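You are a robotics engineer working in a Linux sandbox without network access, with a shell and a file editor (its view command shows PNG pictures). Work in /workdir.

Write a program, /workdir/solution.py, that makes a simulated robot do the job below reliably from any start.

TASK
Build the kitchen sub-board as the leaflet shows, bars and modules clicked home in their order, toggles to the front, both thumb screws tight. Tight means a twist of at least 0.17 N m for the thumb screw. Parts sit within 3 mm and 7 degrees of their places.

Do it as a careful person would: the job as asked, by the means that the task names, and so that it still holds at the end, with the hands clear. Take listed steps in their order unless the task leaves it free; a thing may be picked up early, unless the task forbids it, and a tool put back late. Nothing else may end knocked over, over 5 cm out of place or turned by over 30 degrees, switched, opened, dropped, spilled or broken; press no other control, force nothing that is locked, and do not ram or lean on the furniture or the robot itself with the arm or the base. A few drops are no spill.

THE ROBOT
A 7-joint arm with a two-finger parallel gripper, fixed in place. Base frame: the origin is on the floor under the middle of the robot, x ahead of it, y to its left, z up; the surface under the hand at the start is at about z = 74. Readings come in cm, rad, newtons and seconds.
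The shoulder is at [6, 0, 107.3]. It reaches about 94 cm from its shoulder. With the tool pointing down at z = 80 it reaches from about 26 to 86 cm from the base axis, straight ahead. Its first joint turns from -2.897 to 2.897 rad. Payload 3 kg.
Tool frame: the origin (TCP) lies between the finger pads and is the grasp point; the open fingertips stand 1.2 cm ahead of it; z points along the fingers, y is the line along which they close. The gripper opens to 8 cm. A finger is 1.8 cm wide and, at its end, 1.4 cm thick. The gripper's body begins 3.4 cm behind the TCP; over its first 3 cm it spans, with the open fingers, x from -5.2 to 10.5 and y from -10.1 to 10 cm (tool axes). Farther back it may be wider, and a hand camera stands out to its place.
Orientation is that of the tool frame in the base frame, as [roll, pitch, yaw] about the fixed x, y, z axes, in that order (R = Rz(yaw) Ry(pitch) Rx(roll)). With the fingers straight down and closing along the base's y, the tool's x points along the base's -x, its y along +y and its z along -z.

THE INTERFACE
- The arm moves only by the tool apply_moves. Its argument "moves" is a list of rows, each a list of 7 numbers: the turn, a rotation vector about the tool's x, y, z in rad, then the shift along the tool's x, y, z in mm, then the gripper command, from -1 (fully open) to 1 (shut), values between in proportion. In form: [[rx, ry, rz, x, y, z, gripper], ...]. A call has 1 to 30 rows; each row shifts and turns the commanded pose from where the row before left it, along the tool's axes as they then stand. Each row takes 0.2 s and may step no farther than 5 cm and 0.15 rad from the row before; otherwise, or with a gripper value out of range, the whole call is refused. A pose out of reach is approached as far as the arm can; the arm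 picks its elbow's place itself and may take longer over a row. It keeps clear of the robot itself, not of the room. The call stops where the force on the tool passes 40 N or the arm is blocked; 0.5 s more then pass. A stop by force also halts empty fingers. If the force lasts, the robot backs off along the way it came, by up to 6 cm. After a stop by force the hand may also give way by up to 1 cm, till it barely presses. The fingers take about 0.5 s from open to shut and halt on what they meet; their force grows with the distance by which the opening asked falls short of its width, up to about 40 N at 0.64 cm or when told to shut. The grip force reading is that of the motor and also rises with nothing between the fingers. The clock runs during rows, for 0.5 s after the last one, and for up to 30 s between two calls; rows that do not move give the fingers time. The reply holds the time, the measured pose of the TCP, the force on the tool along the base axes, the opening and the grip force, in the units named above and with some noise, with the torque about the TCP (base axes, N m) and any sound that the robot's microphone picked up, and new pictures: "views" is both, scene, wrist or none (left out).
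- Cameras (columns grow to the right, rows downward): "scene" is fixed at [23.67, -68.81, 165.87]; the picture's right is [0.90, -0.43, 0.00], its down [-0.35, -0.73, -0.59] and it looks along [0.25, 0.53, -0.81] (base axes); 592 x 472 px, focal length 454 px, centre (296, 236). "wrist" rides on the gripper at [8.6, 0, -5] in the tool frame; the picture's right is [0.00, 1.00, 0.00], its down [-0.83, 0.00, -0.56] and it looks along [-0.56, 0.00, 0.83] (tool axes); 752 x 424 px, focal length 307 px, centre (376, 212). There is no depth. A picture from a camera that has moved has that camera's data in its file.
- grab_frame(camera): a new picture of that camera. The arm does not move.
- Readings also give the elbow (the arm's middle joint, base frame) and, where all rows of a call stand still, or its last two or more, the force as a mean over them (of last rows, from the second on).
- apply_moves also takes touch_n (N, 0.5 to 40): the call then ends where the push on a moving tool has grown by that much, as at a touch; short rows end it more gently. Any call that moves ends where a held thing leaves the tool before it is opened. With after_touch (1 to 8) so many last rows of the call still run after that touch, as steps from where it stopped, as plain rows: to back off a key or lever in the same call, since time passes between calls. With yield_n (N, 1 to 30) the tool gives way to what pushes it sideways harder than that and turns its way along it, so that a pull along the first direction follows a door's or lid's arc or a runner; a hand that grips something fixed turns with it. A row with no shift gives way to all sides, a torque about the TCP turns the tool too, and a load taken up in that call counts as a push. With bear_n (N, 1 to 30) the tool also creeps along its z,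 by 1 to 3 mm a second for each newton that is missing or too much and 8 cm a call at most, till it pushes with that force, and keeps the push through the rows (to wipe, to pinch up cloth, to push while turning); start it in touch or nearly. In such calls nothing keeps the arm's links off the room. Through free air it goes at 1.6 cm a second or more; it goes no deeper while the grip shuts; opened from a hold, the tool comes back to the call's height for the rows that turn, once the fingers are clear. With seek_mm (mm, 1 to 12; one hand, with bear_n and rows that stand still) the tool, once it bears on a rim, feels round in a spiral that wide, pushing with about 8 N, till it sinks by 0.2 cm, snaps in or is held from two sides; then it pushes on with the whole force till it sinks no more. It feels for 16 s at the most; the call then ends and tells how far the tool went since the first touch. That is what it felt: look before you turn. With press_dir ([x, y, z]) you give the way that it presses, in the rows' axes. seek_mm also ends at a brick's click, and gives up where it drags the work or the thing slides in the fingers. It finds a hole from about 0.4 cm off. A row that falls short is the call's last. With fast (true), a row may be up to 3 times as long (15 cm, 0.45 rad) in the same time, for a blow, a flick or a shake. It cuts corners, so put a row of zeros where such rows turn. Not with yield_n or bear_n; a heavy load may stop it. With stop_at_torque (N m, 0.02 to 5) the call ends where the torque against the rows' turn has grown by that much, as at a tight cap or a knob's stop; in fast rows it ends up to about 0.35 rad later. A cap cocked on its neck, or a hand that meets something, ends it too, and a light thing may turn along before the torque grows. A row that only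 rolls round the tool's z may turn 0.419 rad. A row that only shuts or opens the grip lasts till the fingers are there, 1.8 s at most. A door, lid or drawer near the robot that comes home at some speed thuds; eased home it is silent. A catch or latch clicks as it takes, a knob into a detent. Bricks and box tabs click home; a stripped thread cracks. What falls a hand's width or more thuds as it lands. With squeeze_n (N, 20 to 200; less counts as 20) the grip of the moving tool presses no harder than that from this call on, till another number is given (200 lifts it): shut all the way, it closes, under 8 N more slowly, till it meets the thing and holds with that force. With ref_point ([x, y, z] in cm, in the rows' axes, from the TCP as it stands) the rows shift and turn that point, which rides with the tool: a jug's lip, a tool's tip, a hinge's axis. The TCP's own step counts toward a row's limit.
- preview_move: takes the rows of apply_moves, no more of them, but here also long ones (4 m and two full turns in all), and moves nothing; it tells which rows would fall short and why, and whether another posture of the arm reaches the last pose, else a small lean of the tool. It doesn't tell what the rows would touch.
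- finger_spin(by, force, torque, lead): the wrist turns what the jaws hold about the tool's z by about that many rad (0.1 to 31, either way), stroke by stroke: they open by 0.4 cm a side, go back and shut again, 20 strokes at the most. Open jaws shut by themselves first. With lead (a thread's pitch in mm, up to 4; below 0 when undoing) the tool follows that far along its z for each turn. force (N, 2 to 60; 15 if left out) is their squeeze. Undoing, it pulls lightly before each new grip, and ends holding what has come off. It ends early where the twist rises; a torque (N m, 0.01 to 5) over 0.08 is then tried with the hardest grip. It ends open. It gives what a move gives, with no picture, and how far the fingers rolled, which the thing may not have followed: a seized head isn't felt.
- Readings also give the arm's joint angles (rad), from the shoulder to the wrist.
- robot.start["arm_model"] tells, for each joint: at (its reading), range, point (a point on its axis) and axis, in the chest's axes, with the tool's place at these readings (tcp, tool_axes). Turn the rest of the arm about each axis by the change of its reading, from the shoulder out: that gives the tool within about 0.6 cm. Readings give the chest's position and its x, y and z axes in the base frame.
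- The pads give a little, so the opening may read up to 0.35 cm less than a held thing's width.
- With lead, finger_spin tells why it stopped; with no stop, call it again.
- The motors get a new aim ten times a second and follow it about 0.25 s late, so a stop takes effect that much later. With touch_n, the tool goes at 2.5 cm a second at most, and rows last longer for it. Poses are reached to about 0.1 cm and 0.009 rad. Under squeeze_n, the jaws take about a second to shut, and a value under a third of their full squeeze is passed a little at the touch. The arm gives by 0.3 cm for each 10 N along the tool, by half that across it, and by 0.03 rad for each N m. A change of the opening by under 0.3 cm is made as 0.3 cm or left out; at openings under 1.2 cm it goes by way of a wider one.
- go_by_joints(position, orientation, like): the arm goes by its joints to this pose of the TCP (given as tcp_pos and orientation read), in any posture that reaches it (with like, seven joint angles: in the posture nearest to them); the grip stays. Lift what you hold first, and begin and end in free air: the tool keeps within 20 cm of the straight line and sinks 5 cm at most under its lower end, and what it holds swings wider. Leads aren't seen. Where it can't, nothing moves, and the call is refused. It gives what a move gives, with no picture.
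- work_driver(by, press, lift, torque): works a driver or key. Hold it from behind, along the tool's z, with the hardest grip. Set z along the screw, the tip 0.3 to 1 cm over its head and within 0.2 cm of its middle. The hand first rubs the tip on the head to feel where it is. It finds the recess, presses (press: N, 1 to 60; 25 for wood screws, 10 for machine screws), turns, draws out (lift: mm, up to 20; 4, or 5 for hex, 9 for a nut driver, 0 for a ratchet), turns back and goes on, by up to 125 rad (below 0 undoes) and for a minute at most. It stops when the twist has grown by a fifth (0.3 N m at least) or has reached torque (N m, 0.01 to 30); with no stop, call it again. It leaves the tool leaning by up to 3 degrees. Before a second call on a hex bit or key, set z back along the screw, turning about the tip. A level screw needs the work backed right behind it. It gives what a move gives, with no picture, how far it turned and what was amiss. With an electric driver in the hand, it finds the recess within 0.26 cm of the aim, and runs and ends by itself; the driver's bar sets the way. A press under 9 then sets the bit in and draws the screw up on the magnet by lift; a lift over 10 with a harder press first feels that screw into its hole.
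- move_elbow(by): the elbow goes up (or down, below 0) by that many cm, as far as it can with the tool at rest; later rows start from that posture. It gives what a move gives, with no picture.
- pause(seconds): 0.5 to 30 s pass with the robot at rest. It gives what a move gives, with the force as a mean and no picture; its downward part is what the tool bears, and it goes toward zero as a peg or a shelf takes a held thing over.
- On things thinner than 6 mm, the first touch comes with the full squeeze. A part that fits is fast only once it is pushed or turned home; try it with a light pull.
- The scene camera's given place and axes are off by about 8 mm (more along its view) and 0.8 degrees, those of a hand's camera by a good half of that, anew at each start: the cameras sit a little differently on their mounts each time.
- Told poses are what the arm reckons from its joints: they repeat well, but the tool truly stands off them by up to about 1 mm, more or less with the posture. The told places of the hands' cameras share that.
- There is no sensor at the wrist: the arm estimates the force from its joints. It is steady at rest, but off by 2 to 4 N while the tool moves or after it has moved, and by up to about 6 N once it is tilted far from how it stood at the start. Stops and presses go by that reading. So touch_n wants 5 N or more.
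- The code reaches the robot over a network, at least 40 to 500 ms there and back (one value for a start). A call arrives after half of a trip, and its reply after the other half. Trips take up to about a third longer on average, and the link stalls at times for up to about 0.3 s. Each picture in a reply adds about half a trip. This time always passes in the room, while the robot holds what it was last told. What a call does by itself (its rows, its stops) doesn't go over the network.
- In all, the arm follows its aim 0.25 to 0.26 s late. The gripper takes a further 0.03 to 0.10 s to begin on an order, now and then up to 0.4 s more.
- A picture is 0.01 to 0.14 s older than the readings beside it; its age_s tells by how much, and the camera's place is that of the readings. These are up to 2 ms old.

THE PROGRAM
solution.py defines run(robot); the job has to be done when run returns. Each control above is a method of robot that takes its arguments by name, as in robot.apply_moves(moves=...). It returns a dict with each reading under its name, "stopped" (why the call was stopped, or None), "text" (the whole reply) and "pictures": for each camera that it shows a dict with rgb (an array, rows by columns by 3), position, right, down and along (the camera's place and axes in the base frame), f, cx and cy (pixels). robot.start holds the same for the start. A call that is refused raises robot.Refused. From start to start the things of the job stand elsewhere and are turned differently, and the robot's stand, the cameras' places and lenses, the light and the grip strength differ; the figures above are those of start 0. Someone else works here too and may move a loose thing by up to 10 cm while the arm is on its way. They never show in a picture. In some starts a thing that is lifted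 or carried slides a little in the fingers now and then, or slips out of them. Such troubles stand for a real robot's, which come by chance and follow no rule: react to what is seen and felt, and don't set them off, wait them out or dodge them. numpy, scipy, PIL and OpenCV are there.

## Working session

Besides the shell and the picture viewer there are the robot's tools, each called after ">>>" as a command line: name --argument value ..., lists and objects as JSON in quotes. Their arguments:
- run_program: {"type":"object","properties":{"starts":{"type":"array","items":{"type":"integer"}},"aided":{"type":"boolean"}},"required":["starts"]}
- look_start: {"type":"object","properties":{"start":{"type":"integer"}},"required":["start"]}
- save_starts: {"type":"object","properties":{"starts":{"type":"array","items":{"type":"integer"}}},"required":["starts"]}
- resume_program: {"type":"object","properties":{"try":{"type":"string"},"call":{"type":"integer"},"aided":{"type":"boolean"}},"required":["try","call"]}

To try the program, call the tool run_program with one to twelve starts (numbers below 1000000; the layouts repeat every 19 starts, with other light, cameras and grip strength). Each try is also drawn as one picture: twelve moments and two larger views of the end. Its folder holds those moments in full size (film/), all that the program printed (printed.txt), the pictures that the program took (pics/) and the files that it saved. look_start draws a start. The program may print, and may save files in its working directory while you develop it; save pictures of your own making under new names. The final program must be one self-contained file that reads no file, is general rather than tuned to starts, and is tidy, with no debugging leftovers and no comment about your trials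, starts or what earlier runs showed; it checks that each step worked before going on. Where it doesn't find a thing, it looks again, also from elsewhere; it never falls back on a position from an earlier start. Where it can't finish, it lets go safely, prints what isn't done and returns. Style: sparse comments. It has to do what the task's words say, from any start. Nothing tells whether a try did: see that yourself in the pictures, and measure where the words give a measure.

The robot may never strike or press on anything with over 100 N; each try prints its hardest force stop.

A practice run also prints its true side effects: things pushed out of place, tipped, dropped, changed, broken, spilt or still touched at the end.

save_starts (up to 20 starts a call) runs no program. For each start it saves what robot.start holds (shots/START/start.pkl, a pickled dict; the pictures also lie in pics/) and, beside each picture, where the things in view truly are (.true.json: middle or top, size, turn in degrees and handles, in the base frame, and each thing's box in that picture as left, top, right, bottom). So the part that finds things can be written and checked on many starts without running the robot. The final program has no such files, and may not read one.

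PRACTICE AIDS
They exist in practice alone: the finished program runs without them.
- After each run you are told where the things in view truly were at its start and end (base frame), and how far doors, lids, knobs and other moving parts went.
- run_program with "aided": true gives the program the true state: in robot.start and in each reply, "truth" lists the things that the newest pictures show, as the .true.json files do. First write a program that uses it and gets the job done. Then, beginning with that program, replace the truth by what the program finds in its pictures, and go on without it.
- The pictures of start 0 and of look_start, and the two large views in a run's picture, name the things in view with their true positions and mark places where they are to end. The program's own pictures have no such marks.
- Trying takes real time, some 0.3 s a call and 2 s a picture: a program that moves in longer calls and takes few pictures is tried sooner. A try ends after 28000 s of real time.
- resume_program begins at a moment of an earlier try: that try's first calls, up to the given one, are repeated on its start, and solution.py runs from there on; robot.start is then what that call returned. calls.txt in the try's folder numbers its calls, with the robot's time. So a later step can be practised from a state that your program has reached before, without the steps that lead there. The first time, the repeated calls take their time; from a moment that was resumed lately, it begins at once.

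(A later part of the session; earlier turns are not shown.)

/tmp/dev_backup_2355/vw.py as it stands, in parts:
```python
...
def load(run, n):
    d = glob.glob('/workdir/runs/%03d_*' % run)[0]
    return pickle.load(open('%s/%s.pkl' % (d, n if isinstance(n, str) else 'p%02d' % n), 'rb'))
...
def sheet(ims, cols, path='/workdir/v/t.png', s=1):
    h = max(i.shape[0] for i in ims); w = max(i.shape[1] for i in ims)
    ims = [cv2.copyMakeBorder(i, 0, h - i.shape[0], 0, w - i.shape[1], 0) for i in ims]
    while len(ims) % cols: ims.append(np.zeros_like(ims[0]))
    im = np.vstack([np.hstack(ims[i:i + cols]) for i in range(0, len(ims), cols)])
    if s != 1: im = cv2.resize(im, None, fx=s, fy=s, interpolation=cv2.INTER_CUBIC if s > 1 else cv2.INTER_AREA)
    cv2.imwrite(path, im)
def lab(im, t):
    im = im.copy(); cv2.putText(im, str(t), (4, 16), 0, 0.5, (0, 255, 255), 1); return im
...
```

>>> run_program --starts '[103,104,105,106,107]'

```text
start 103: the program ran to its end; ended at 2160 s after 788 calls; force stops 1, the hardest at 40 N; side effects: none; picture: runs/049_start103/film.png
truly, at the start (base frame, cm): cable grommet middle [61.8, 3.3, 75.2], turned -38.0 degrees; cable grommet middle [40.1, 8.5, 75.2], turned -132.0 degrees; cable grommet middle [34.1, 19.7, 75.2], turned -12.0 degrees; cable grommet middle [57.0, 2.4, 75.2], turned 59.0 degrees; board cover middle [76.3, 14.6, 75.9], turned 85.0 degrees; ten amp breaker middle [42.3, 55.8, 77.7], turned -17.0 degrees; twenty amp breaker middle [30.2, 58.9, 77.7], turned -46.0 degrees; sixteen amp breaker middle [31.4, 66.2, 77.7], turned -40.0 degrees; thirty-two amp breaker middle [22.1, 63.4, 77.7], turned -45.0 degrees; blank module middle [21.8, 71.9, 77.3], turned -74.0 degrees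; sixteen amp breaker middle [15.7, 76.0, 77.7], turned -15.0 degrees; twenty amp breaker middle [20.8, 40.1, 77.7], turned -38.0 degrees; main switch module middle [21.3, 49.1, 75.8], turned -23.0 degrees; safety switch module middle [13.5, 56.2, 77.7], turned -29.0 degrees; surge arrester carrier middle [-2.3, 69.8, 74.9], turned -130.0 degrees; surge cartridge middle [23.6, 27.2, 74.9], turned 62.0 degrees
truly, at the end (base frame, cm): cable grommet middle [39.5, 24.7, 76.9], turned 135.0 degrees; cable grommet middle [31.7, 32.5, 76.9], turned 135.0 degrees; board cover middle [41.3, 34.3, 80.1], turned 135.0 degrees; ten amp breaker middle [47.1, 28.6, 79.6], turned -45.0 degrees; twenty amp breaker middle [44.5, 31.1, 79.6], turned -45.0 degrees; sixteen amp breaker middle [43.3, 32.4, 79.6], turned -45.0 degrees; thirty-two amp breaker middle [40.7, 34.9, 79.6], turned -45.0 degrees; blank module middle [48.4, 27.3, 79.2], turned -45.0 degrees; sixteen amp breaker middle [45.8, 29.8, 79.6], turned -45.0 degrees; twenty amp breaker middle [42.0, 33.7, 79.6], turned -45.0 degrees; main switch module middle [35.0, 40.7, 79.6], turned -45.0 degrees; safety switch module middle [37.5, 38.1, 79.6], turned -45.0 degrees; surge cartridge middle [39.5, 36.2, 80.7], turned -45.0 degrees; thumb screw middle [54.2, 30.2, 80.8], turned -90.0 degrees; thumb screw middle [28.5, 38.4, 80.8], turned 79.0 degrees; leaflet middle [65.6, 60.0, 87.3], turned -36.0 degrees
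Looking again (surge carrier): the surge carrier does not come with the fingers.
Looking again (surge carrier): the thumb screw has been moved.
The sub-board is built.

start 104: the program ran to its end; ended at 2292 s after 844 calls; force stops 0; side effects: none; picture: runs/049_start104/film.png
truly, at the start (base frame, cm): cable grommet middle [40.4, 29.0, 75.2], turned -139.0 degrees; cable grommet middle [55.3, 14.2, 75.2], turned 125.0 degrees; cable grommet middle [62.1, 13.9, 75.2], turned -78.0 degrees; cable grommet middle [65.1, 35.4, 75.2], turned 50.0 degrees; board cover middle [82.3, 28.0, 75.9], turned -38.0 degrees; ten amp breaker middle [44.0, 65.0, 77.7], turned -37.0 degrees; twenty amp breaker middle [39.5, 66.7, 77.7], turned -49.0 degrees; sixteen amp breaker middle [37.6, 70.4, 77.7], turned -40.0 degrees; thirty-two amp breaker middle [33.3, 73.9, 77.7], turned -48.0 degrees; blank module middle [31.8, 79.6, 77.3], turned -41.0 degrees; sixteen amp breaker middle [29.2, 83.9, 77.7], turned -32.0 degrees; twenty amp breaker middle [35.5, 54.4, 77.7], turned -51.0 degrees; main switch module middle [31.6, 60.5, 77.7], turned -48.0 degrees; safety switch module middle [22.7, 66.5, 77.7], turned -16.0 degrees; surge arrester carrier middle [31.5, 43.5, 74.9], turned -111.0 degrees; surge cartridge middle [12.8, 80.5, 74.9], turned 32.0 degrees
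truly, at the end (base frame, cm): cable grommet middle [42.4, 43.0, 76.9], turned -45.0 degrees; cable grommet middle [50.1, 35.2, 76.9], turned 135.0 degrees; board cover middle [52.0, 45.0, 80.1], turned -45.0 degrees; ten amp breaker middle [57.7, 39.2, 79.6], turned -45.0 degrees; twenty amp breaker middle [55.2, 41.7, 79.6], turned -45.0 degrees; sixteen amp breaker middle [53.9, 43.0, 79.6], turned -45.0 degrees; thirty-two amp breaker middle [51.3, 45.5, 79.6], turned -45.0 degrees; blank module middle [59.0, 37.9, 79.2], turned -45.0 degrees; sixteen amp breaker middle [56.4, 40.4, 79.6], turned -45.0 degrees; twenty amp breaker middle [52.6, 44.3, 79.6], turned -45.0 degrees; main switch module middle [45.6, 51.3, 79.6], turned -45.0 degrees; safety switch module middle [48.2, 48.7, 79.6], turned -45.0 degrees; surge cartridge middle [50.1, 46.8, 80.7], turned 135.0 degrees; thumb screw middle [64.8, 40.8, 80.8], turned -1.0 degrees; thumb screw middle [39.1, 49.0, 80.8], turned 56.0 degrees; leaflet middle [62.7, 70.6, 87.3], turned -49.0 degrees
Looking again (earth bar): the earth bar does not come with the fingers.
Looking again (20 A breaker): the 20 A breaker has slid in the fingers.
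Looking again (blank module): it slipped out of the fingers.
The sub-board is built.

start 105: the program ran to its end; ended at 1810 s after 692 calls; force stops 0; side effects: none; picture: runs/049_start105/film.png
truly, at the start (base frame, cm): cable grommet middle [54.9, 7.1, 75.2], turned 89.0 degrees; cable grommet middle [61.0, 10.1, 75.2], turned 16.0 degrees; cable grommet middle [37.7, 17.2, 75.2], turned -91.0 degrees; cable grommet middle [61.9, -5.1, 75.2], turned 129.0 degrees; board cover middle [66.5, 25.3, 75.9], turned -47.0 degrees; ten amp breaker middle [35.7, 61.8, 77.7], turned -61.0 degrees; twenty amp breaker middle [28.0, 62.8, 77.7], turned -58.0 degrees; sixteen amp breaker middle [18.0, 55.2, 77.7], turned -70.0 degrees; thirty-two amp breaker middle [33.0, 74.8, 77.7], turned -68.0 degrees; blank module middle [23.6, 82.9, 74.9], turned 79.0 degrees; sixteen amp breaker middle [15.6, 74.8, 77.7], turned -18.0 degrees; twenty amp breaker middle [27.0, 53.3, 77.7], turned -46.0 degrees; main switch module middle [18.7, 41.2, 77.7], turned -79.0 degrees; safety switch module middle [10.0, 64.2, 77.7], turned -32.0 degrees; surge arrester carrier middle [-3.8, 61.2, 74.9], turned 33.0 degrees; surge cartridge middle [3.8, 70.3, 74.9], turned 90.0 degrees
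truly, at the end (base frame, cm): cable grommet middle [39.5, 31.7, 76.9], turned -45.0 degrees; cable grommet middle [31.7, 39.5, 76.9], turned -45.0 degrees; cable grommet middle [51.0, 43.3, 76.9], turned 135.0 degrees; board cover middle [41.3, 41.4, 80.1], turned -45.0 degrees; ten amp breaker middle [47.1, 35.6, 79.6], turned -45.0 degrees; twenty amp breaker middle [44.5, 38.2, 79.6], turned -45.0 degrees; sixteen amp breaker middle [43.3, 39.5, 79.6], turned -45.0 degrees; thirty-two amp breaker middle [40.7, 42.0, 79.6], turned -45.0 degrees; blank module middle [48.4, 34.4, 79.2], turned -45.0 degrees; sixteen amp breaker middle [45.8, 36.9, 79.6], turned -45.0 degrees; twenty amp breaker middle [42.0, 40.7, 79.6], turned -45.0 degrees; main switch module middle [35.0, 47.7, 79.6], turned -45.0 degrees; safety switch module middle [37.5, 45.2, 79.6], turned -45.0 degrees; surge cartridge middle [39.5, 43.3, 80.7], turned -45.0 degrees; thumb screw middle [54.2, 37.3, 80.8], turned 150.0 degrees; thumb screw middle [28.5, 45.5, 80.8], turned 145.0 degrees
The sub-board is built.

start 106: the program ran to its end; ended at 1852 s after 699 calls; force stops 0; side effects: none; picture: runs/049_start106/film.png
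truly, at the start (base frame, cm): cable grommet middle [37.6, 25.6, 75.2], turned 128.0 degrees; cable grommet middle [59.1, 7.1, 75.2], turned -139.0 degrees; cable grommet middle [25.2, 37.6, 75.2], turned -38.0 degrees; cable grommet middle [68.5, 11.1, 75.2], turned 125.0 degrees; board cover middle [79.6, 31.0, 75.9], turned 23.0 degrees; ten amp breaker middle [35.3, 61.6, 77.7], turned -37.0 degrees; twenty amp breaker middle [38.9, 71.1, 77.7], turned -49.0 degrees; sixteen amp breaker middle [31.9, 71.9, 77.7], turned -32.0 degrees; thirty-two amp breaker middle [31.0, 79.8, 77.7], turned -58.0 degrees; blank module middle [23.4, 80.8, 77.3], turned -50.0 degrees; sixteen amp breaker middle [18.3, 81.8, 77.7], turned -45.0 degrees; twenty amp breaker middle [24.9, 49.9, 77.7], turned -12.0 degrees; main switch module middle [23.5, 58.5, 77.7], turned -47.0 degrees; safety switch module middle [17.5, 63.7, 77.7], turned -39.0 degrees; surge arrester carrier middle [10.5, 74.6, 74.9], turned -111.0 degrees; surge cartridge middle [-0.5, 64.0, 74.9], turned -32.0 degrees
truly, at the end (base frame, cm): cable grommet middle [43.0, 35.3, 76.9], turned 135.0 degrees; cable grommet middle [35.3, 43.0, 76.9], turned -45.0 degrees; board cover middle [44.8, 44.9, 80.1], turned -45.0 degrees; ten amp breaker middle [50.6, 39.2, 79.6], turned -45.0 degrees; twenty amp breaker middle [48.1, 41.7, 79.6], turned -45.0 degrees; sixteen amp breaker middle [46.8, 43.0, 79.6], turned -45.0 degrees; thirty-two amp breaker middle [44.3, 45.5, 79.6], turned -45.0 degrees; blank module middle [51.9, 37.9, 79.2], turned -45.0 degrees; sixteen amp breaker middle [49.4, 40.4, 79.6], turned -45.0 degrees; twenty amp breaker middle [45.5, 44.3, 79.6], turned -45.0 degrees; main switch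 module middle [38.5, 51.3, 79.6], turned -45.0 degrees; safety switch module middle [41.1, 48.7, 79.6], turned -45.0 degrees; surge cartridge middle [43.0, 46.8, 80.7], turned -45.0 degrees; thumb screw middle [57.8, 40.8, 80.8], turned 16.0 degrees; thumb screw middle [32.0, 49.0, 80.8], turned -157.0 degrees; leaflet middle [66.9, 71.4, 87.3], turned -49.0 degrees
The sub-board is built.

start 107: the program ran to its end; ended at 2552 s after 1025 calls; force stops 0; side effects: none; picture: runs/049_start107/film.png
truly, at the start (base frame, cm): cable grommet middle [57.6, 16.7, 75.2], turned -167.0 degrees; cable grommet middle [59.9, 24.3, 75.2], turned -37.0 degrees; cable grommet middle [65.6, 16.6, 75.2], turned -2.0 degrees; cable grommet middle [78.5, 13.9, 75.2], turned -2.0 degrees; board cover middle [84.5, 38.9, 75.9], turned -59.0 degrees; ten amp breaker middle [40.2, 66.2, 77.7], turned -55.0 degrees; twenty amp breaker middle [36.1, 71.9, 77.7], turned -55.0 degrees; sixteen amp breaker middle [36.3, 78.6, 77.7], turned -45.0 degrees; thirty-two amp breaker middle [32.0, 81.4, 77.7], turned -38.0 degrees; blank module middle [25.5, 80.8, 77.3], turned -46.0 degrees; sixteen amp breaker middle [21.7, 83.5, 77.7], turned -58.0 degrees; twenty amp breaker middle [32.1, 42.4, 77.7], turned -17.0 degrees; main switch module middle [26.6, 47.3, 77.7], turned -39.0 degrees; safety switch module middle [18.5, 72.0, 77.7], turned -6.0 degrees; surge arrester carrier middle [7.6, 83.3, 74.9], turned 18.0 degrees; surge cartridge middle [18.5, 52.5, 74.9], turned 72.0 degrees
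truly, at the end (base frame, cm): cable grommet middle [46.6, 38.8, 76.9], turned -45.0 degrees; cable grommet middle [38.8, 46.6, 76.9], turned 135.0 degrees; cable grommet middle [58.1, 50.3, 76.9], turned 135.0 degrees; board cover middle [48.4, 48.5, 80.1], turned -45.0 degrees; ten amp breaker middle [54.2, 42.7, 79.6], turned -45.0 degrees; twenty amp breaker middle [51.6, 45.3, 79.6], turned -45.0 degrees; sixteen amp breaker middle [50.3, 46.5, 79.6], turned -45.0 degrees; thirty-two amp breaker middle [47.8, 49.1, 79.6], turned -45.0 degrees; blank module middle [55.4, 41.4, 79.2], turned -45.0 degrees; sixteen amp breaker middle [52.9, 44.0, 79.6], turned -45.0 degrees; twenty amp breaker middle [49.1, 47.8, 79.6], turned -45.0 degrees; main switch module middle [42.1, 54.8, 79.6], turned -45.0 degrees; safety switch module middle [44.6, 52.3, 79.6], turned -45.0 degrees; surge cartridge middle [46.6, 50.3, 80.7], turned -45.0 degrees; thumb screw middle [61.3, 44.3, 80.8], turned -46.0 degrees; thumb screw middle [35.6, 52.5, 80.8], turned -176.0 degrees
Looking again (main switch): it slipped out of the fingers.
Looking again (safety switch): it slipped out of the fingers.
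Looking again (safety switch): it slipped out of the fingers.
Looking again (surge carrier): the surge carrier is not where it was.
Looking again (surge carrier): it slipped out of the fingers.
Looking again (surge carrier): it slipped out of the fingers.
The sub-board is built.
```

```bash
cd /workdir; cmp solution.py /tmp/final_0005.py && cmp solution.py runs/049_start103/solution.py && echo same; ls runs/049_start103/pics | wc -l; ls runs/049_start103/pics | tail -6; cat runs/049_start103/pics/$(ls runs/049_start103/pics | grep -v true | grep json | tail -1); echo; cat dev/pp.py; cat dev/vw.py | head -40; ls runs/049_start103/pics | grep true | head -3
```

```text
same
334
832_wrist.json
832_wrist.png
835_wrist.json
835_wrist.png
851_wrist.json
851_wrist.png
{"position": [46.38, 26.51, 90.92], "right": [-0.4075, 0.9133, 0.0018], "down": [0.75, 0.3335, 0.5712], "along": [0.5211, 0.2341, -0.8208], "f": 307.0, "cx": 376.0, "cy": 212.0, "age_s": 0.039}
import glob,json,os,cv2,sys,numpy as np
d=glob.glob('/workdir/runs/%s*/'%sys.argv[1])[0]
t={int(l.split()[0]):float(l.split()[1]) for l in open(d+'calls.txt')}
fs=sorted((int(os.path.basename(f).split('_')[0]),f) for f in glob.glob(d+'pics/*wrist.png'))
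sel=[(n,f) for n,f in fs if float(sys.argv[2])<t.get(n,0)<float(sys.argv[3])]
for k,(n,f) in enumerate(sel):
    j=json.load(open(f[:-3]+'json')); R=np.array([j['right'],j['down'],j['along']]).T
    C=np.array([[0,-0.8272,-0.5619],[1,0,0],[0,-0.5619,0.8272]]); Rt=R@C.T; p=np.array(j['position'])-Rt@[8.6,0,-5]
    print(n,int(t[n]),p.round(0),'t',int(np.degrees(np.arccos(np.clip(-Rt[2,2],-1,1)))),end=' | ' if k%3<2 else '\n')
import pickle, cv2, numpy as np, sys, glob
def load(run, n):
    d = glob.glob('/workdir/runs/%03d_*' % run)[0]
    return pickle.load(open('%s/%s.pkl' % (d, n if isinstance(n, str) else 'p%02d' % n), 'rb'))
def bgr(d): return np.ascontiguousarray(d['pic']['rgb'][..., ::-1])
def sheet(ims, cols, path='/workdir/v/t.png', s=1):
    h = max(i.shape[0] for i in ims); w = max(i.shape[1] for i in ims)
    ims = [cv2.copyMakeBorder(i, 0, h - i.shape[0], 0, w - i.shape[1], 0) for i in ims]
    while len(ims) % cols: ims.append(np.zeros_like(ims[0]))
    im = np.vstack([np.hstack(ims[i:i + cols]) for i in range(0, len(ims), cols)])
    if s != 1: im = cv2.resize(im, None, fx=s, fy=s, interpolation=cv2.INTER_CUBIC if s > 1 else cv2.INTER_AREA)
    cv2.imwrite(path, im)
def lab(im, t):
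    im = im.copy(); cv2.putText(im, str(t), (4, 16), 0, 0.5, (0, 255, 255), 1); return im
from scipy.spatial.transform import Rotation as Rot
def cam(v, h):
    p = v['pic']; Rc = Rot.from_matrix(np.array([p['right'], p['down'], p['along']]).T).as_matrix()
    return np.array(p['position']) + Rc @ h[:3], Rc @ Rot.from_rotvec(h[3:6]).as_matrix()
def ray(v, h, uv):
    p, R = cam(v, h); r = R @ np.array([(uv[0] - 375.5) / 307, (uv[1] - 211.5) / 307, 1]); return p, r / np.linalg.norm(r)
def tri(obs, h, run=3):
    A = np.zeros((3, 3)); b = np.zeros(3)
    for n, uv in obs:
        p, r = ray(load(run, n), h, uv); M = np.eye(3) - np.outer(r, r); A += M; b += M @ p
    return np.linalg.solve(A, b)
def onz(n, uv, z, h, run=3):
    p, r = ray(load(run, n), h, uv); return p + r * (z - p[2]) / r[2]
def ortho(v, h, o, ex, ey, w, hh, s):
    p, R = cam(v, h); K = np.array([[307, 0, 375.5], [0, 307, 211.5], [0, 0, 1]])
    H = K @ R.T @ np.c_[np.array(ex) / s, np.array(ey) / s, np.array(o) - p]
    return cv2.warpPerspective(bgr(v), H, (int(w * s), int(hh * s)), flags=cv2.WARP_INVERSE_MAP | cv2.INTER_CUBIC)
```

```bash
cd /workdir/dev; cat b_parts.py | sed -n 60,182p
```

```text
    def __init__(self, name, shape, count=1, ups=(Z,), same=(), alike=None, pinches=(), perch=None):
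        self.name, self.shape, self.count, self.pinches, self.perch = name, shape, count, pinches, perch
        self.ups = [unit(up) for up in ups]
        self.same = [np.eye(4)] + [turned(np.eye(4), turn, shape.middle) for turn in same]
        self.alike = None if alike is None else turned(np.eye(4), alike * np.pi, shape.middle)

    def resting(self, up):
        """Its pose on the plane z = 0 with that side up and its middle over the origin."""
        R = upright(up)
        middle = R @ self.shape.middle
        return pose((-middle[0], -middle[1], -self.shape.lowest(pose(R=R))), R)

    def rests(self):
        return ([pose(Z * self.perch)] if self.perch else []) + [self.resting(up) for up in self.ups]


class Thing:
    """Something in the room; `merit` tells how well the pictures showed it when it was found."""

    def __init__(self, kind, T, merit=0.0):
        self.kind, self.shape, self.T, self.merit = kind, kind.shape, T, min(merit, 0.6)
        self.fitted = False
        self.facing_known = kind.alike is None

    @property
    def middle(self):
        return carry(self.T, self.shape.middle)

    @property
    def body(self):
        return self.shape, self.T


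def module(name, units, colour=None, count=1, socket=False):
    w = 0.9 * units - 0.03
    if socket:
        pinches = both(lambda s: [(-w, w, 2.28 * s, 4.09 * s, 3.02, 4.39, 1)])
        pinches += [(-w, w, -4.09, 4.09, 0.5, 3.02, axis) for axis in (0, 2)]
    else:
        pinches = [(-w, w, -2.24, 2.24, 4.39, 6.59, 1)] + [(-w, w, -2.24, 2.24, 0.5, 6.59, axis) for axis in (0, 2)]
    plain = colour is None
    return Kind(name, module_shape(w, colour, socket), count, (Z, X, -X, Y, -Y) + (-Z,) * plain,
                alike=Z if plain else None, pinches=pinches)


def bar(name, colour):
    brass = (-3.79, 3.79, -0.41, 0.41, 1.79, 2.36)
    foot = (-3.99, 3.99, -0.69, 0.69, 0, 1.79)
    shape = Shape([foot + (colour,), brass + (YELLOW,)], marks=[brass[:4] + (2.36, 2.37, METAL)])
    pinches = [foot + (1,), brass + (1,), brass[:4] + (0, 2.36, 2)]
    return Kind(name, shape, 1, (Z, Y, X, -Z), HALF_TURN, pinches=pinches)


def whole(x, y, z, axes):
    return [(-x, x, -y, y, 0, z, axis) for axis in axes]


HALF_TURN = [Z * np.pi]
CASE = Kind('case', case_shape())
LEAFLET = Kind('leaflet', Shape([(-21, 21, -14.85, 14.85, 0, 0.15, WHITE)]), ups=[(0, 0.866, 0.5)])
LEGEND = Kind('picture of the finished row', Shape(
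    [(0.55 * k - 3.3, 0.55 * k - 2.75, -0.47, 0.47, 0, 0.15, colour) for k, colour in enumerate(
        (RED, RED, BLACK, BLACK, ORANGE, PURPLE, YELLOW, BLUE, YELLOW, BLUE, GREEN))]), ups=LEAFLET.ups)
BLOCK = Kind('screw block', Shape([(-4.85, 4.85, -1.6, 1.6, 0, 1.98, WOOD)],
                                  [(x, 0, 0.26, 1.98, 1.99, BLACK) for x in HOLES]), same=HALF_TURN)
COVER = Kind('cover', cover_shape(), same=HALF_TURN,
             pinches=[(-2.96, 2.96, -5.85, -5.13, 2.48, 3.85, 1)])
GROMMET = Kind('grommet', Shape(both(lambda s: [(-1.43, 1.43, 0.2 * s, 0.49 * s, 0, 2.47, BLACK)])
                                + [(-1.09, 1.09, -0.2, 0.2, 0.38, 2.47, BLACK)]),
               4, (Z, Y, X, -Z), HALF_TURN, pinches=whole(1.43, 0.49, 2.47, (1, 0, 2)))
NEUTRAL, EARTH = bar('neutral bar', BLUE), bar('earth bar', GREEN)
MAIN, SAFETY = module('main switch', 2, RED), module('safety switch', 2, BLACK)
CARRIER, BLANK = module('surge carrier', 1, socket=True), module('blank module', 1)
C32, C20 = module('32 A breaker', 1, PURPLE), module('20 A breaker', 1, YELLOW, 2)
C16, C10 = module('16 A breaker', 1, BLUE, 2), module('10 A breaker', 1, GREEN)
CARTRIDGE = Kind('surge cartridge', Shape([(-0.84, 0.84, -2.24, 2.24, 0, 3.57, ORANGE)],
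                                          marks=[(-0.5, 0.5, -0.4, 0.4, 3.57, 3.59, GREEN)]),
                 1, (Z, X, Y, -Z), HALF_TURN, Y, whole(0.84, 2.24, 3.57, (1, 0, 2)))
SCREW = Kind('thumb screw', Shape(rounds=[(0, 0, 1.22, 1.6, 2.6, BLACK), (0, 0, 0.55, 1.2, 1.6, BLACK),
                                          (0, 0, 0.2, 0, 1.2, WHITE)]),
             2, (Z, -Z, (1.6, 0, 1.02), X), [Z * k * np.pi / 6 for k in range(1, 12)],
             pinches=[(-0.3, 0.3, -1.22, 1.22, 1.6, 2.6, 1), (-0.1, 0.1, -0.2, 0.2, 0, 1.2, 1)], perch=0.8)
LOOSE = [COVER, MAIN, C32, C20, C16, C10, SAFETY, CARTRIDGE, NEUTRAL, EARTH, BLANK, CARRIER, GROMMET, SCREW]

# How a part goes in: the height at which it enters its guides, the height that shows it is in them, how far it keeps
# off its neighbour till then, the push (N) while it is held, the most that the hand may lean, whether it clicks,
# where the fingertips can press it home, and the least merit that it has in a picture once it is there.
Fit = collections.namedtuple('Fit', 'entry inside aside force lean clicks spot merit', defaults=[0.22])
FITS = {
    GROMMET: Fit(2.54, 1.0, 0, 15, 0.1, False, (0, 0, 2.47), 0.4),
    **dict.fromkeys((NEUTRAL, EARTH), Fit(0.75, 0.4, 0, 8, 0.1, True, (0, 0, 2.37))),
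    **dict.fromkeys((MAIN, SAFETY, C32, C20, C16, C10, BLANK), Fit(0.98, 0.35, 0.4, 28, 0.1, True, (0.3, 0.9, 6.6))),
    CARRIER: Fit(0.98, 0.35, 0.4, 28, 0.1, True, (0.35, 0, 3.02)),
    CARTRIDGE: Fit(1.37, 0.9, 0.4, 28, 0.1, True, (0.35, 0, 3.57)),
    COVER: Fit(1.85, 0.6, 0, 8, 0.6, False, (0, 3.6, 2.48)),
    SCREW: Fit(1.2, 0.68, 0, 6, 0.63, False, None)}


class Step:
    """A place in the case's frame, with the thing that fills it and how the work on it has gone."""

    def __init__(self, kind, place):
        self.kind, self.place, self.thing = kind, place, None
        self.felt_home, self.presses, self.moves = False, 0, 0

    @property
    def done(self):
        return self.thing is not None and self.thing.fitted


def leaflet_steps():
    """What goes where, in the leaflet's order."""
    steps = [(GROMMET, pose((x, y, 1.64))) for x, y in NOTCHES]
    steps += [(kind, pose((x, y, FLOOR))) for kind, (x, y) in zip((NEUTRAL, EARTH), PEGS)]
    left = -10.8
    for kind in (MAIN, SAFETY, CARRIER, C32, C20, C16, C20, C16, C10, BLANK):
        half = kind.shape.high[0] + 0.03
        steps.append((kind, pose((left + half, 0, RAIL_SEAT))))
        if kind is CARRIER:
            steps.append((CARTRIDGE, pose((left + half, 0, RAIL_SEAT + 3.02))))
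        left += 2 * half
    steps += [(COVER, pose((0, 0, WALL_TOP)))] + [(SCREW, pose((x, y, 5.46))) for x, y in POSTS]
    return [Step(*step) for step in steps]
```

```bash
cd /workdir/dev; cat > v10.py <<'E'
import glob, json, os, cv2, sys, numpy as np
from vw import sheet, lab
C = {98:(41.3,34.3),99:(48.4,41.4),100:(34.3,41.4),101:(44.9,37.8),102:(37.8,37.9),103:(41.3,34.3),104:(52,45),105:(41.3,41.4),106:(44.8,44.9),107:(48.4,48.5)}
ims=[]
for s in map(int, sys.argv[1:]):
    d = glob.glob('/workdir/runs/04[89]_start%d/' % s)[0]
    fs = sorted((int(os.path.basename(f).split('_')[0]), f) for f in glob.glob(d + 'pics/*wrist.png'))
    pick = []
    for n, f in fs:
        j = json.load(open(f[:-3] + 'json')); p, a = np.array(j['position']), np.array(j['along'])
        hit = p + a * (76 - p[2]) / a[2]
        if abs(-a[2] - np.sin(np.radians(85))) < 0.004 and np.linalg.norm(hit[:2] - C[s]) < 5.5 and p[2] < 110: pick.append((n, f))
    n, f = pick[-1]; im = cv2.imread(f)[30:330, 146:606]
    ims.append(lab(cv2.resize(im, None, fx=1.4, fy=1.4, interpolation=cv2.INTER_CUBIC), '%d #%d' % (s, n)))
sheet(ims, 2)
E
python v10.py 98 99 100 101 102 103; cp ../v/t.png ../v/t1.png; python v10.py 104 105 106 107
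```

```text
(no output)
```

View /workdir/v/t1.png

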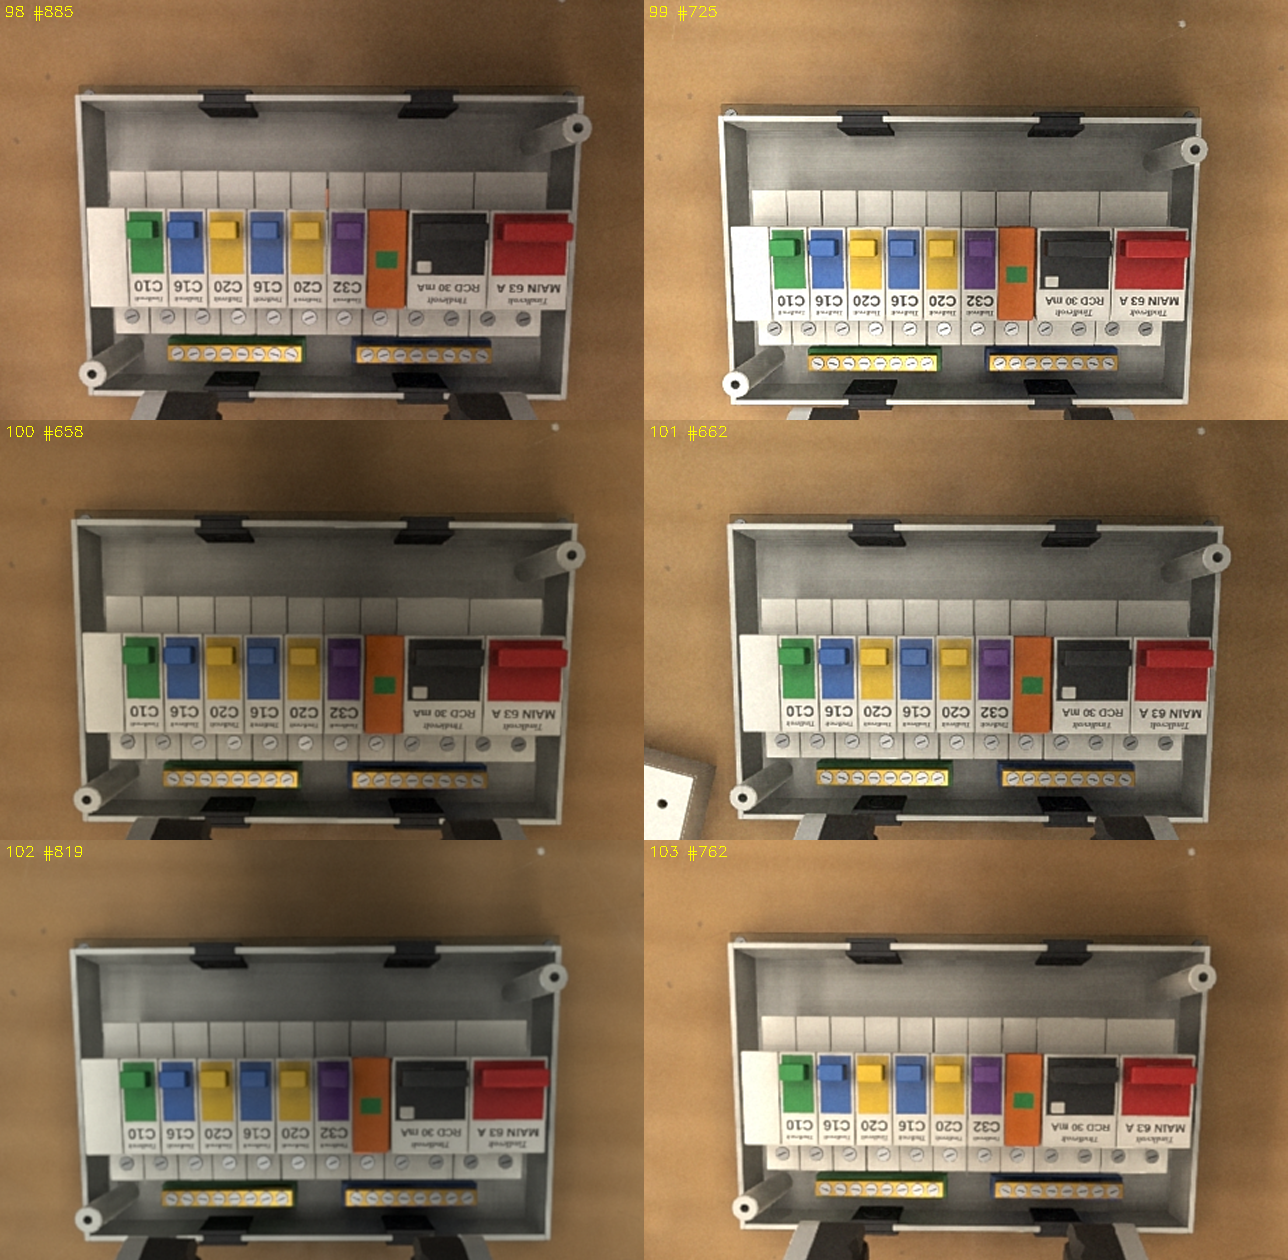

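View /workdir/v/t.png

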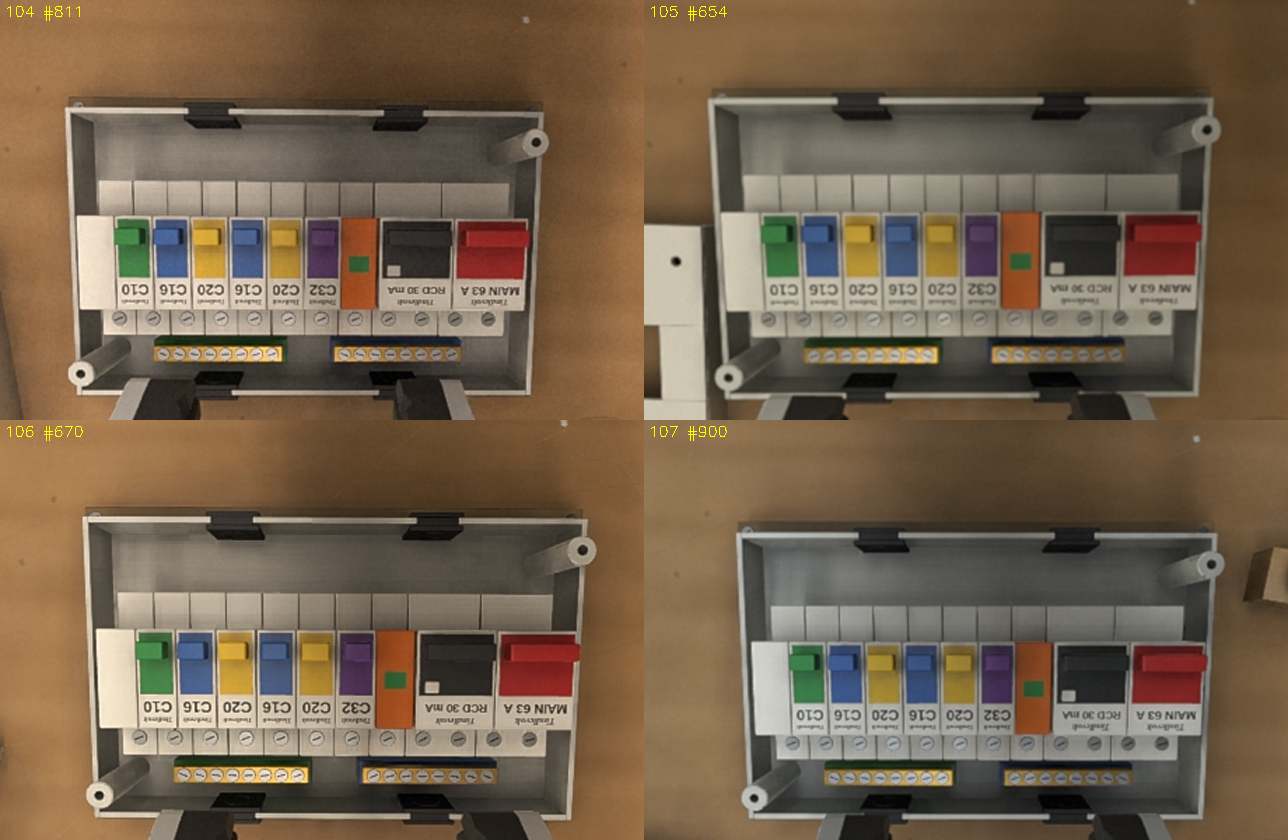

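View /workdir/runs/049_start103/film.png

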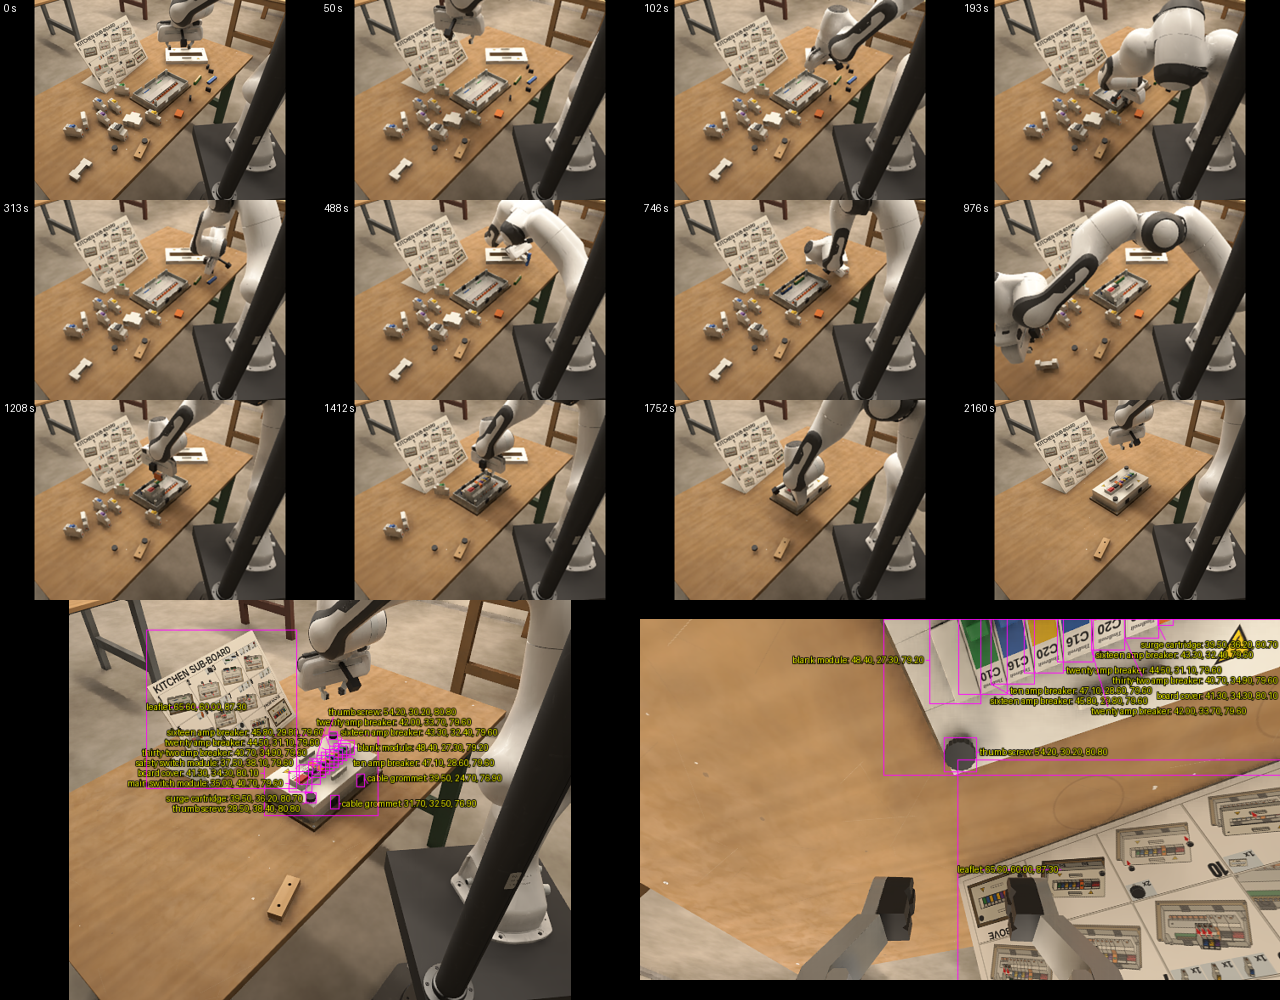

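```bash
cd /workdir/dev; sed -n 1,58p b_parts.py; for s in 98 102 103; do d=$(ls -d ../runs/04[89]_start$s); awk '{print $4}' $d/calls.txt | sort | uniq -c | tr '\n' ' '; echo; grep -v 'apply_moves$\|grab_frame$\|finger_spin$\|move_elbow$' $d/calls.txt | head -3; done
```

```text
# ---------------------------------------------------------------- the parts
# Each part's frame: origin under its middle, x along the rail, y to the back, z up.

def both(make):
    return [item for s in (-1, 1) for item in make(s)]


def module_shape(w, colour, socket):
    boxes = both(lambda s: [(-w, w, 1.79 * s, 4.09 * s, 0, 0.5, WHITE)])
    marks = [(-0.4, 0.4, -4.13, -4.09, 0.95, 1.85, ORANGE)]
    if socket:
        boxes += [(-w, w, -4.09, 4.09, 0.5, 3.02, WHITE)]
        boxes += both(lambda s: [(-w, w, 2.28 * s, 4.09 * s, 3.02, 4.39, WHITE)])
    else:
        boxes += [(-w, w, -4.09, 4.09, 0.5, 4.39, WHITE), (-w, w, -2.24, 2.24, 4.39, 6.59, WHITE)]
    if colour is not None:
        boxes += [(0.34 - w, w - 0.34, -1.67, -0.93, 6.59, 7.37, colour)]
        marks += [(0.12 - w, w - 0.12, -2.09, 0.7, 6.59, 6.61, colour)]
    return Shape(boxes, marks=marks)


PEGS = [(-5.5, 5.84), (5.19, 5.84)]
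HOLES = (-2.8, 2.8)
POSTS = [(-12.0, -6.2), (12.0, 6.2)]
NOTCHES = [(-5.5, -8.15), (5.5, -8.15), (-5.5, 8.15), (5.5, 8.15)]
FLOOR, RAIL_SEAT, WALL_TOP, FIN_TOP = 1.6, 1.82, 4.18, 2.8


def case_shape():
    boxes = [(-15, 15, -9.75, 9.75, 0, 1.12, OTHER), (-13.5, 13.5, -8.3, 8.3, 1.12, FLOOR, WHITE),
             (-11.13, 11.13, -1.7, 1.7, 2.22, 2.32, WHITE), (-10.8, 10.8, -3.6, -2.41, FLOOR, 1.75, ORANGE)]
    boxes += both(lambda s: [(13.2 * s, 13.5 * s, -8.3, 8.3, FLOOR, WALL_TOP, WHITE),
                             (-13.5, 13.5, 8 * s, 8.3 * s, FLOOR, 2.08, WHITE)])
    boxes += both(lambda s: [(a, b, 8 * s, 8.3 * s, 2.08, WALL_TOP, WHITE)
                             for a, b in ((-13.5, -6.635), (-4.365, 4.365), (6.635, 13.5))])
    boxes += [(x - 0.085, x + 0.085, -3.4, -2.6, 1.75, FIN_TOP - 0.02, ORANGE) for x in np.arange(-9.9, 10, 1.8)]
    rounds = [(x, y, 0.68, FLOOR, 6.38, WHITE) for x, y in POSTS] + [(x, y, 0.24, 6.38, 6.39, BLACK) for x, y in POSTS]
    rounds += both(lambda s: [(x + 2.8 * s, y, 0.25, FLOOR, FLOOR + 0.75, WHITE) for x, y in PEGS])
    marks = [(x - 2, x + 2, y - 0.4, y + 0.4, FLOOR, FLOOR + 0.01, colour)
             for (x, y), colour in zip(PEGS, (BLUE, GREEN))]
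    return Shape(boxes, rounds, marks)


def cover_shape():
    boxes = both(lambda s: [(-13.5, 13.5, 2.32 * s, 8.3 * s, 2.42, 2.48, WHITE),
                            (10.85 * s, 13.5 * s, -2.32, 2.32, 2.42, 2.48, WHITE),
                            (-13.5, 13.5, 8 * s, 8.3 * s, 0, 2.42, WHITE),
                            (13.2 * s, 13.5 * s, -8, 8, 0, 2.42, WHITE),
                            (-2.96, 2.96, 5.13 * s, 5.85 * s, 2.48, 3.85, WHITE)])
    return Shape(boxes, [(x, y, 0.29, 2.48, 2.49, BLACK) for x, y in POSTS])


class Kind:
    """A type of part. `ups` are its own directions that may point up when it rests. `same` are turns that
    leave it as it was, `alike` a half turn that only its marks give away. `pinches` are boxes that the
    fingers may take along an axis; `perch` is its height in a holder."""
    899 apply_moves       8 finger_spin       2 move_elbow 
    821 apply_moves       8 finger_spin       4 move_elbow 
    774 apply_moves       9 finger_spin       5 move_elbow 
```

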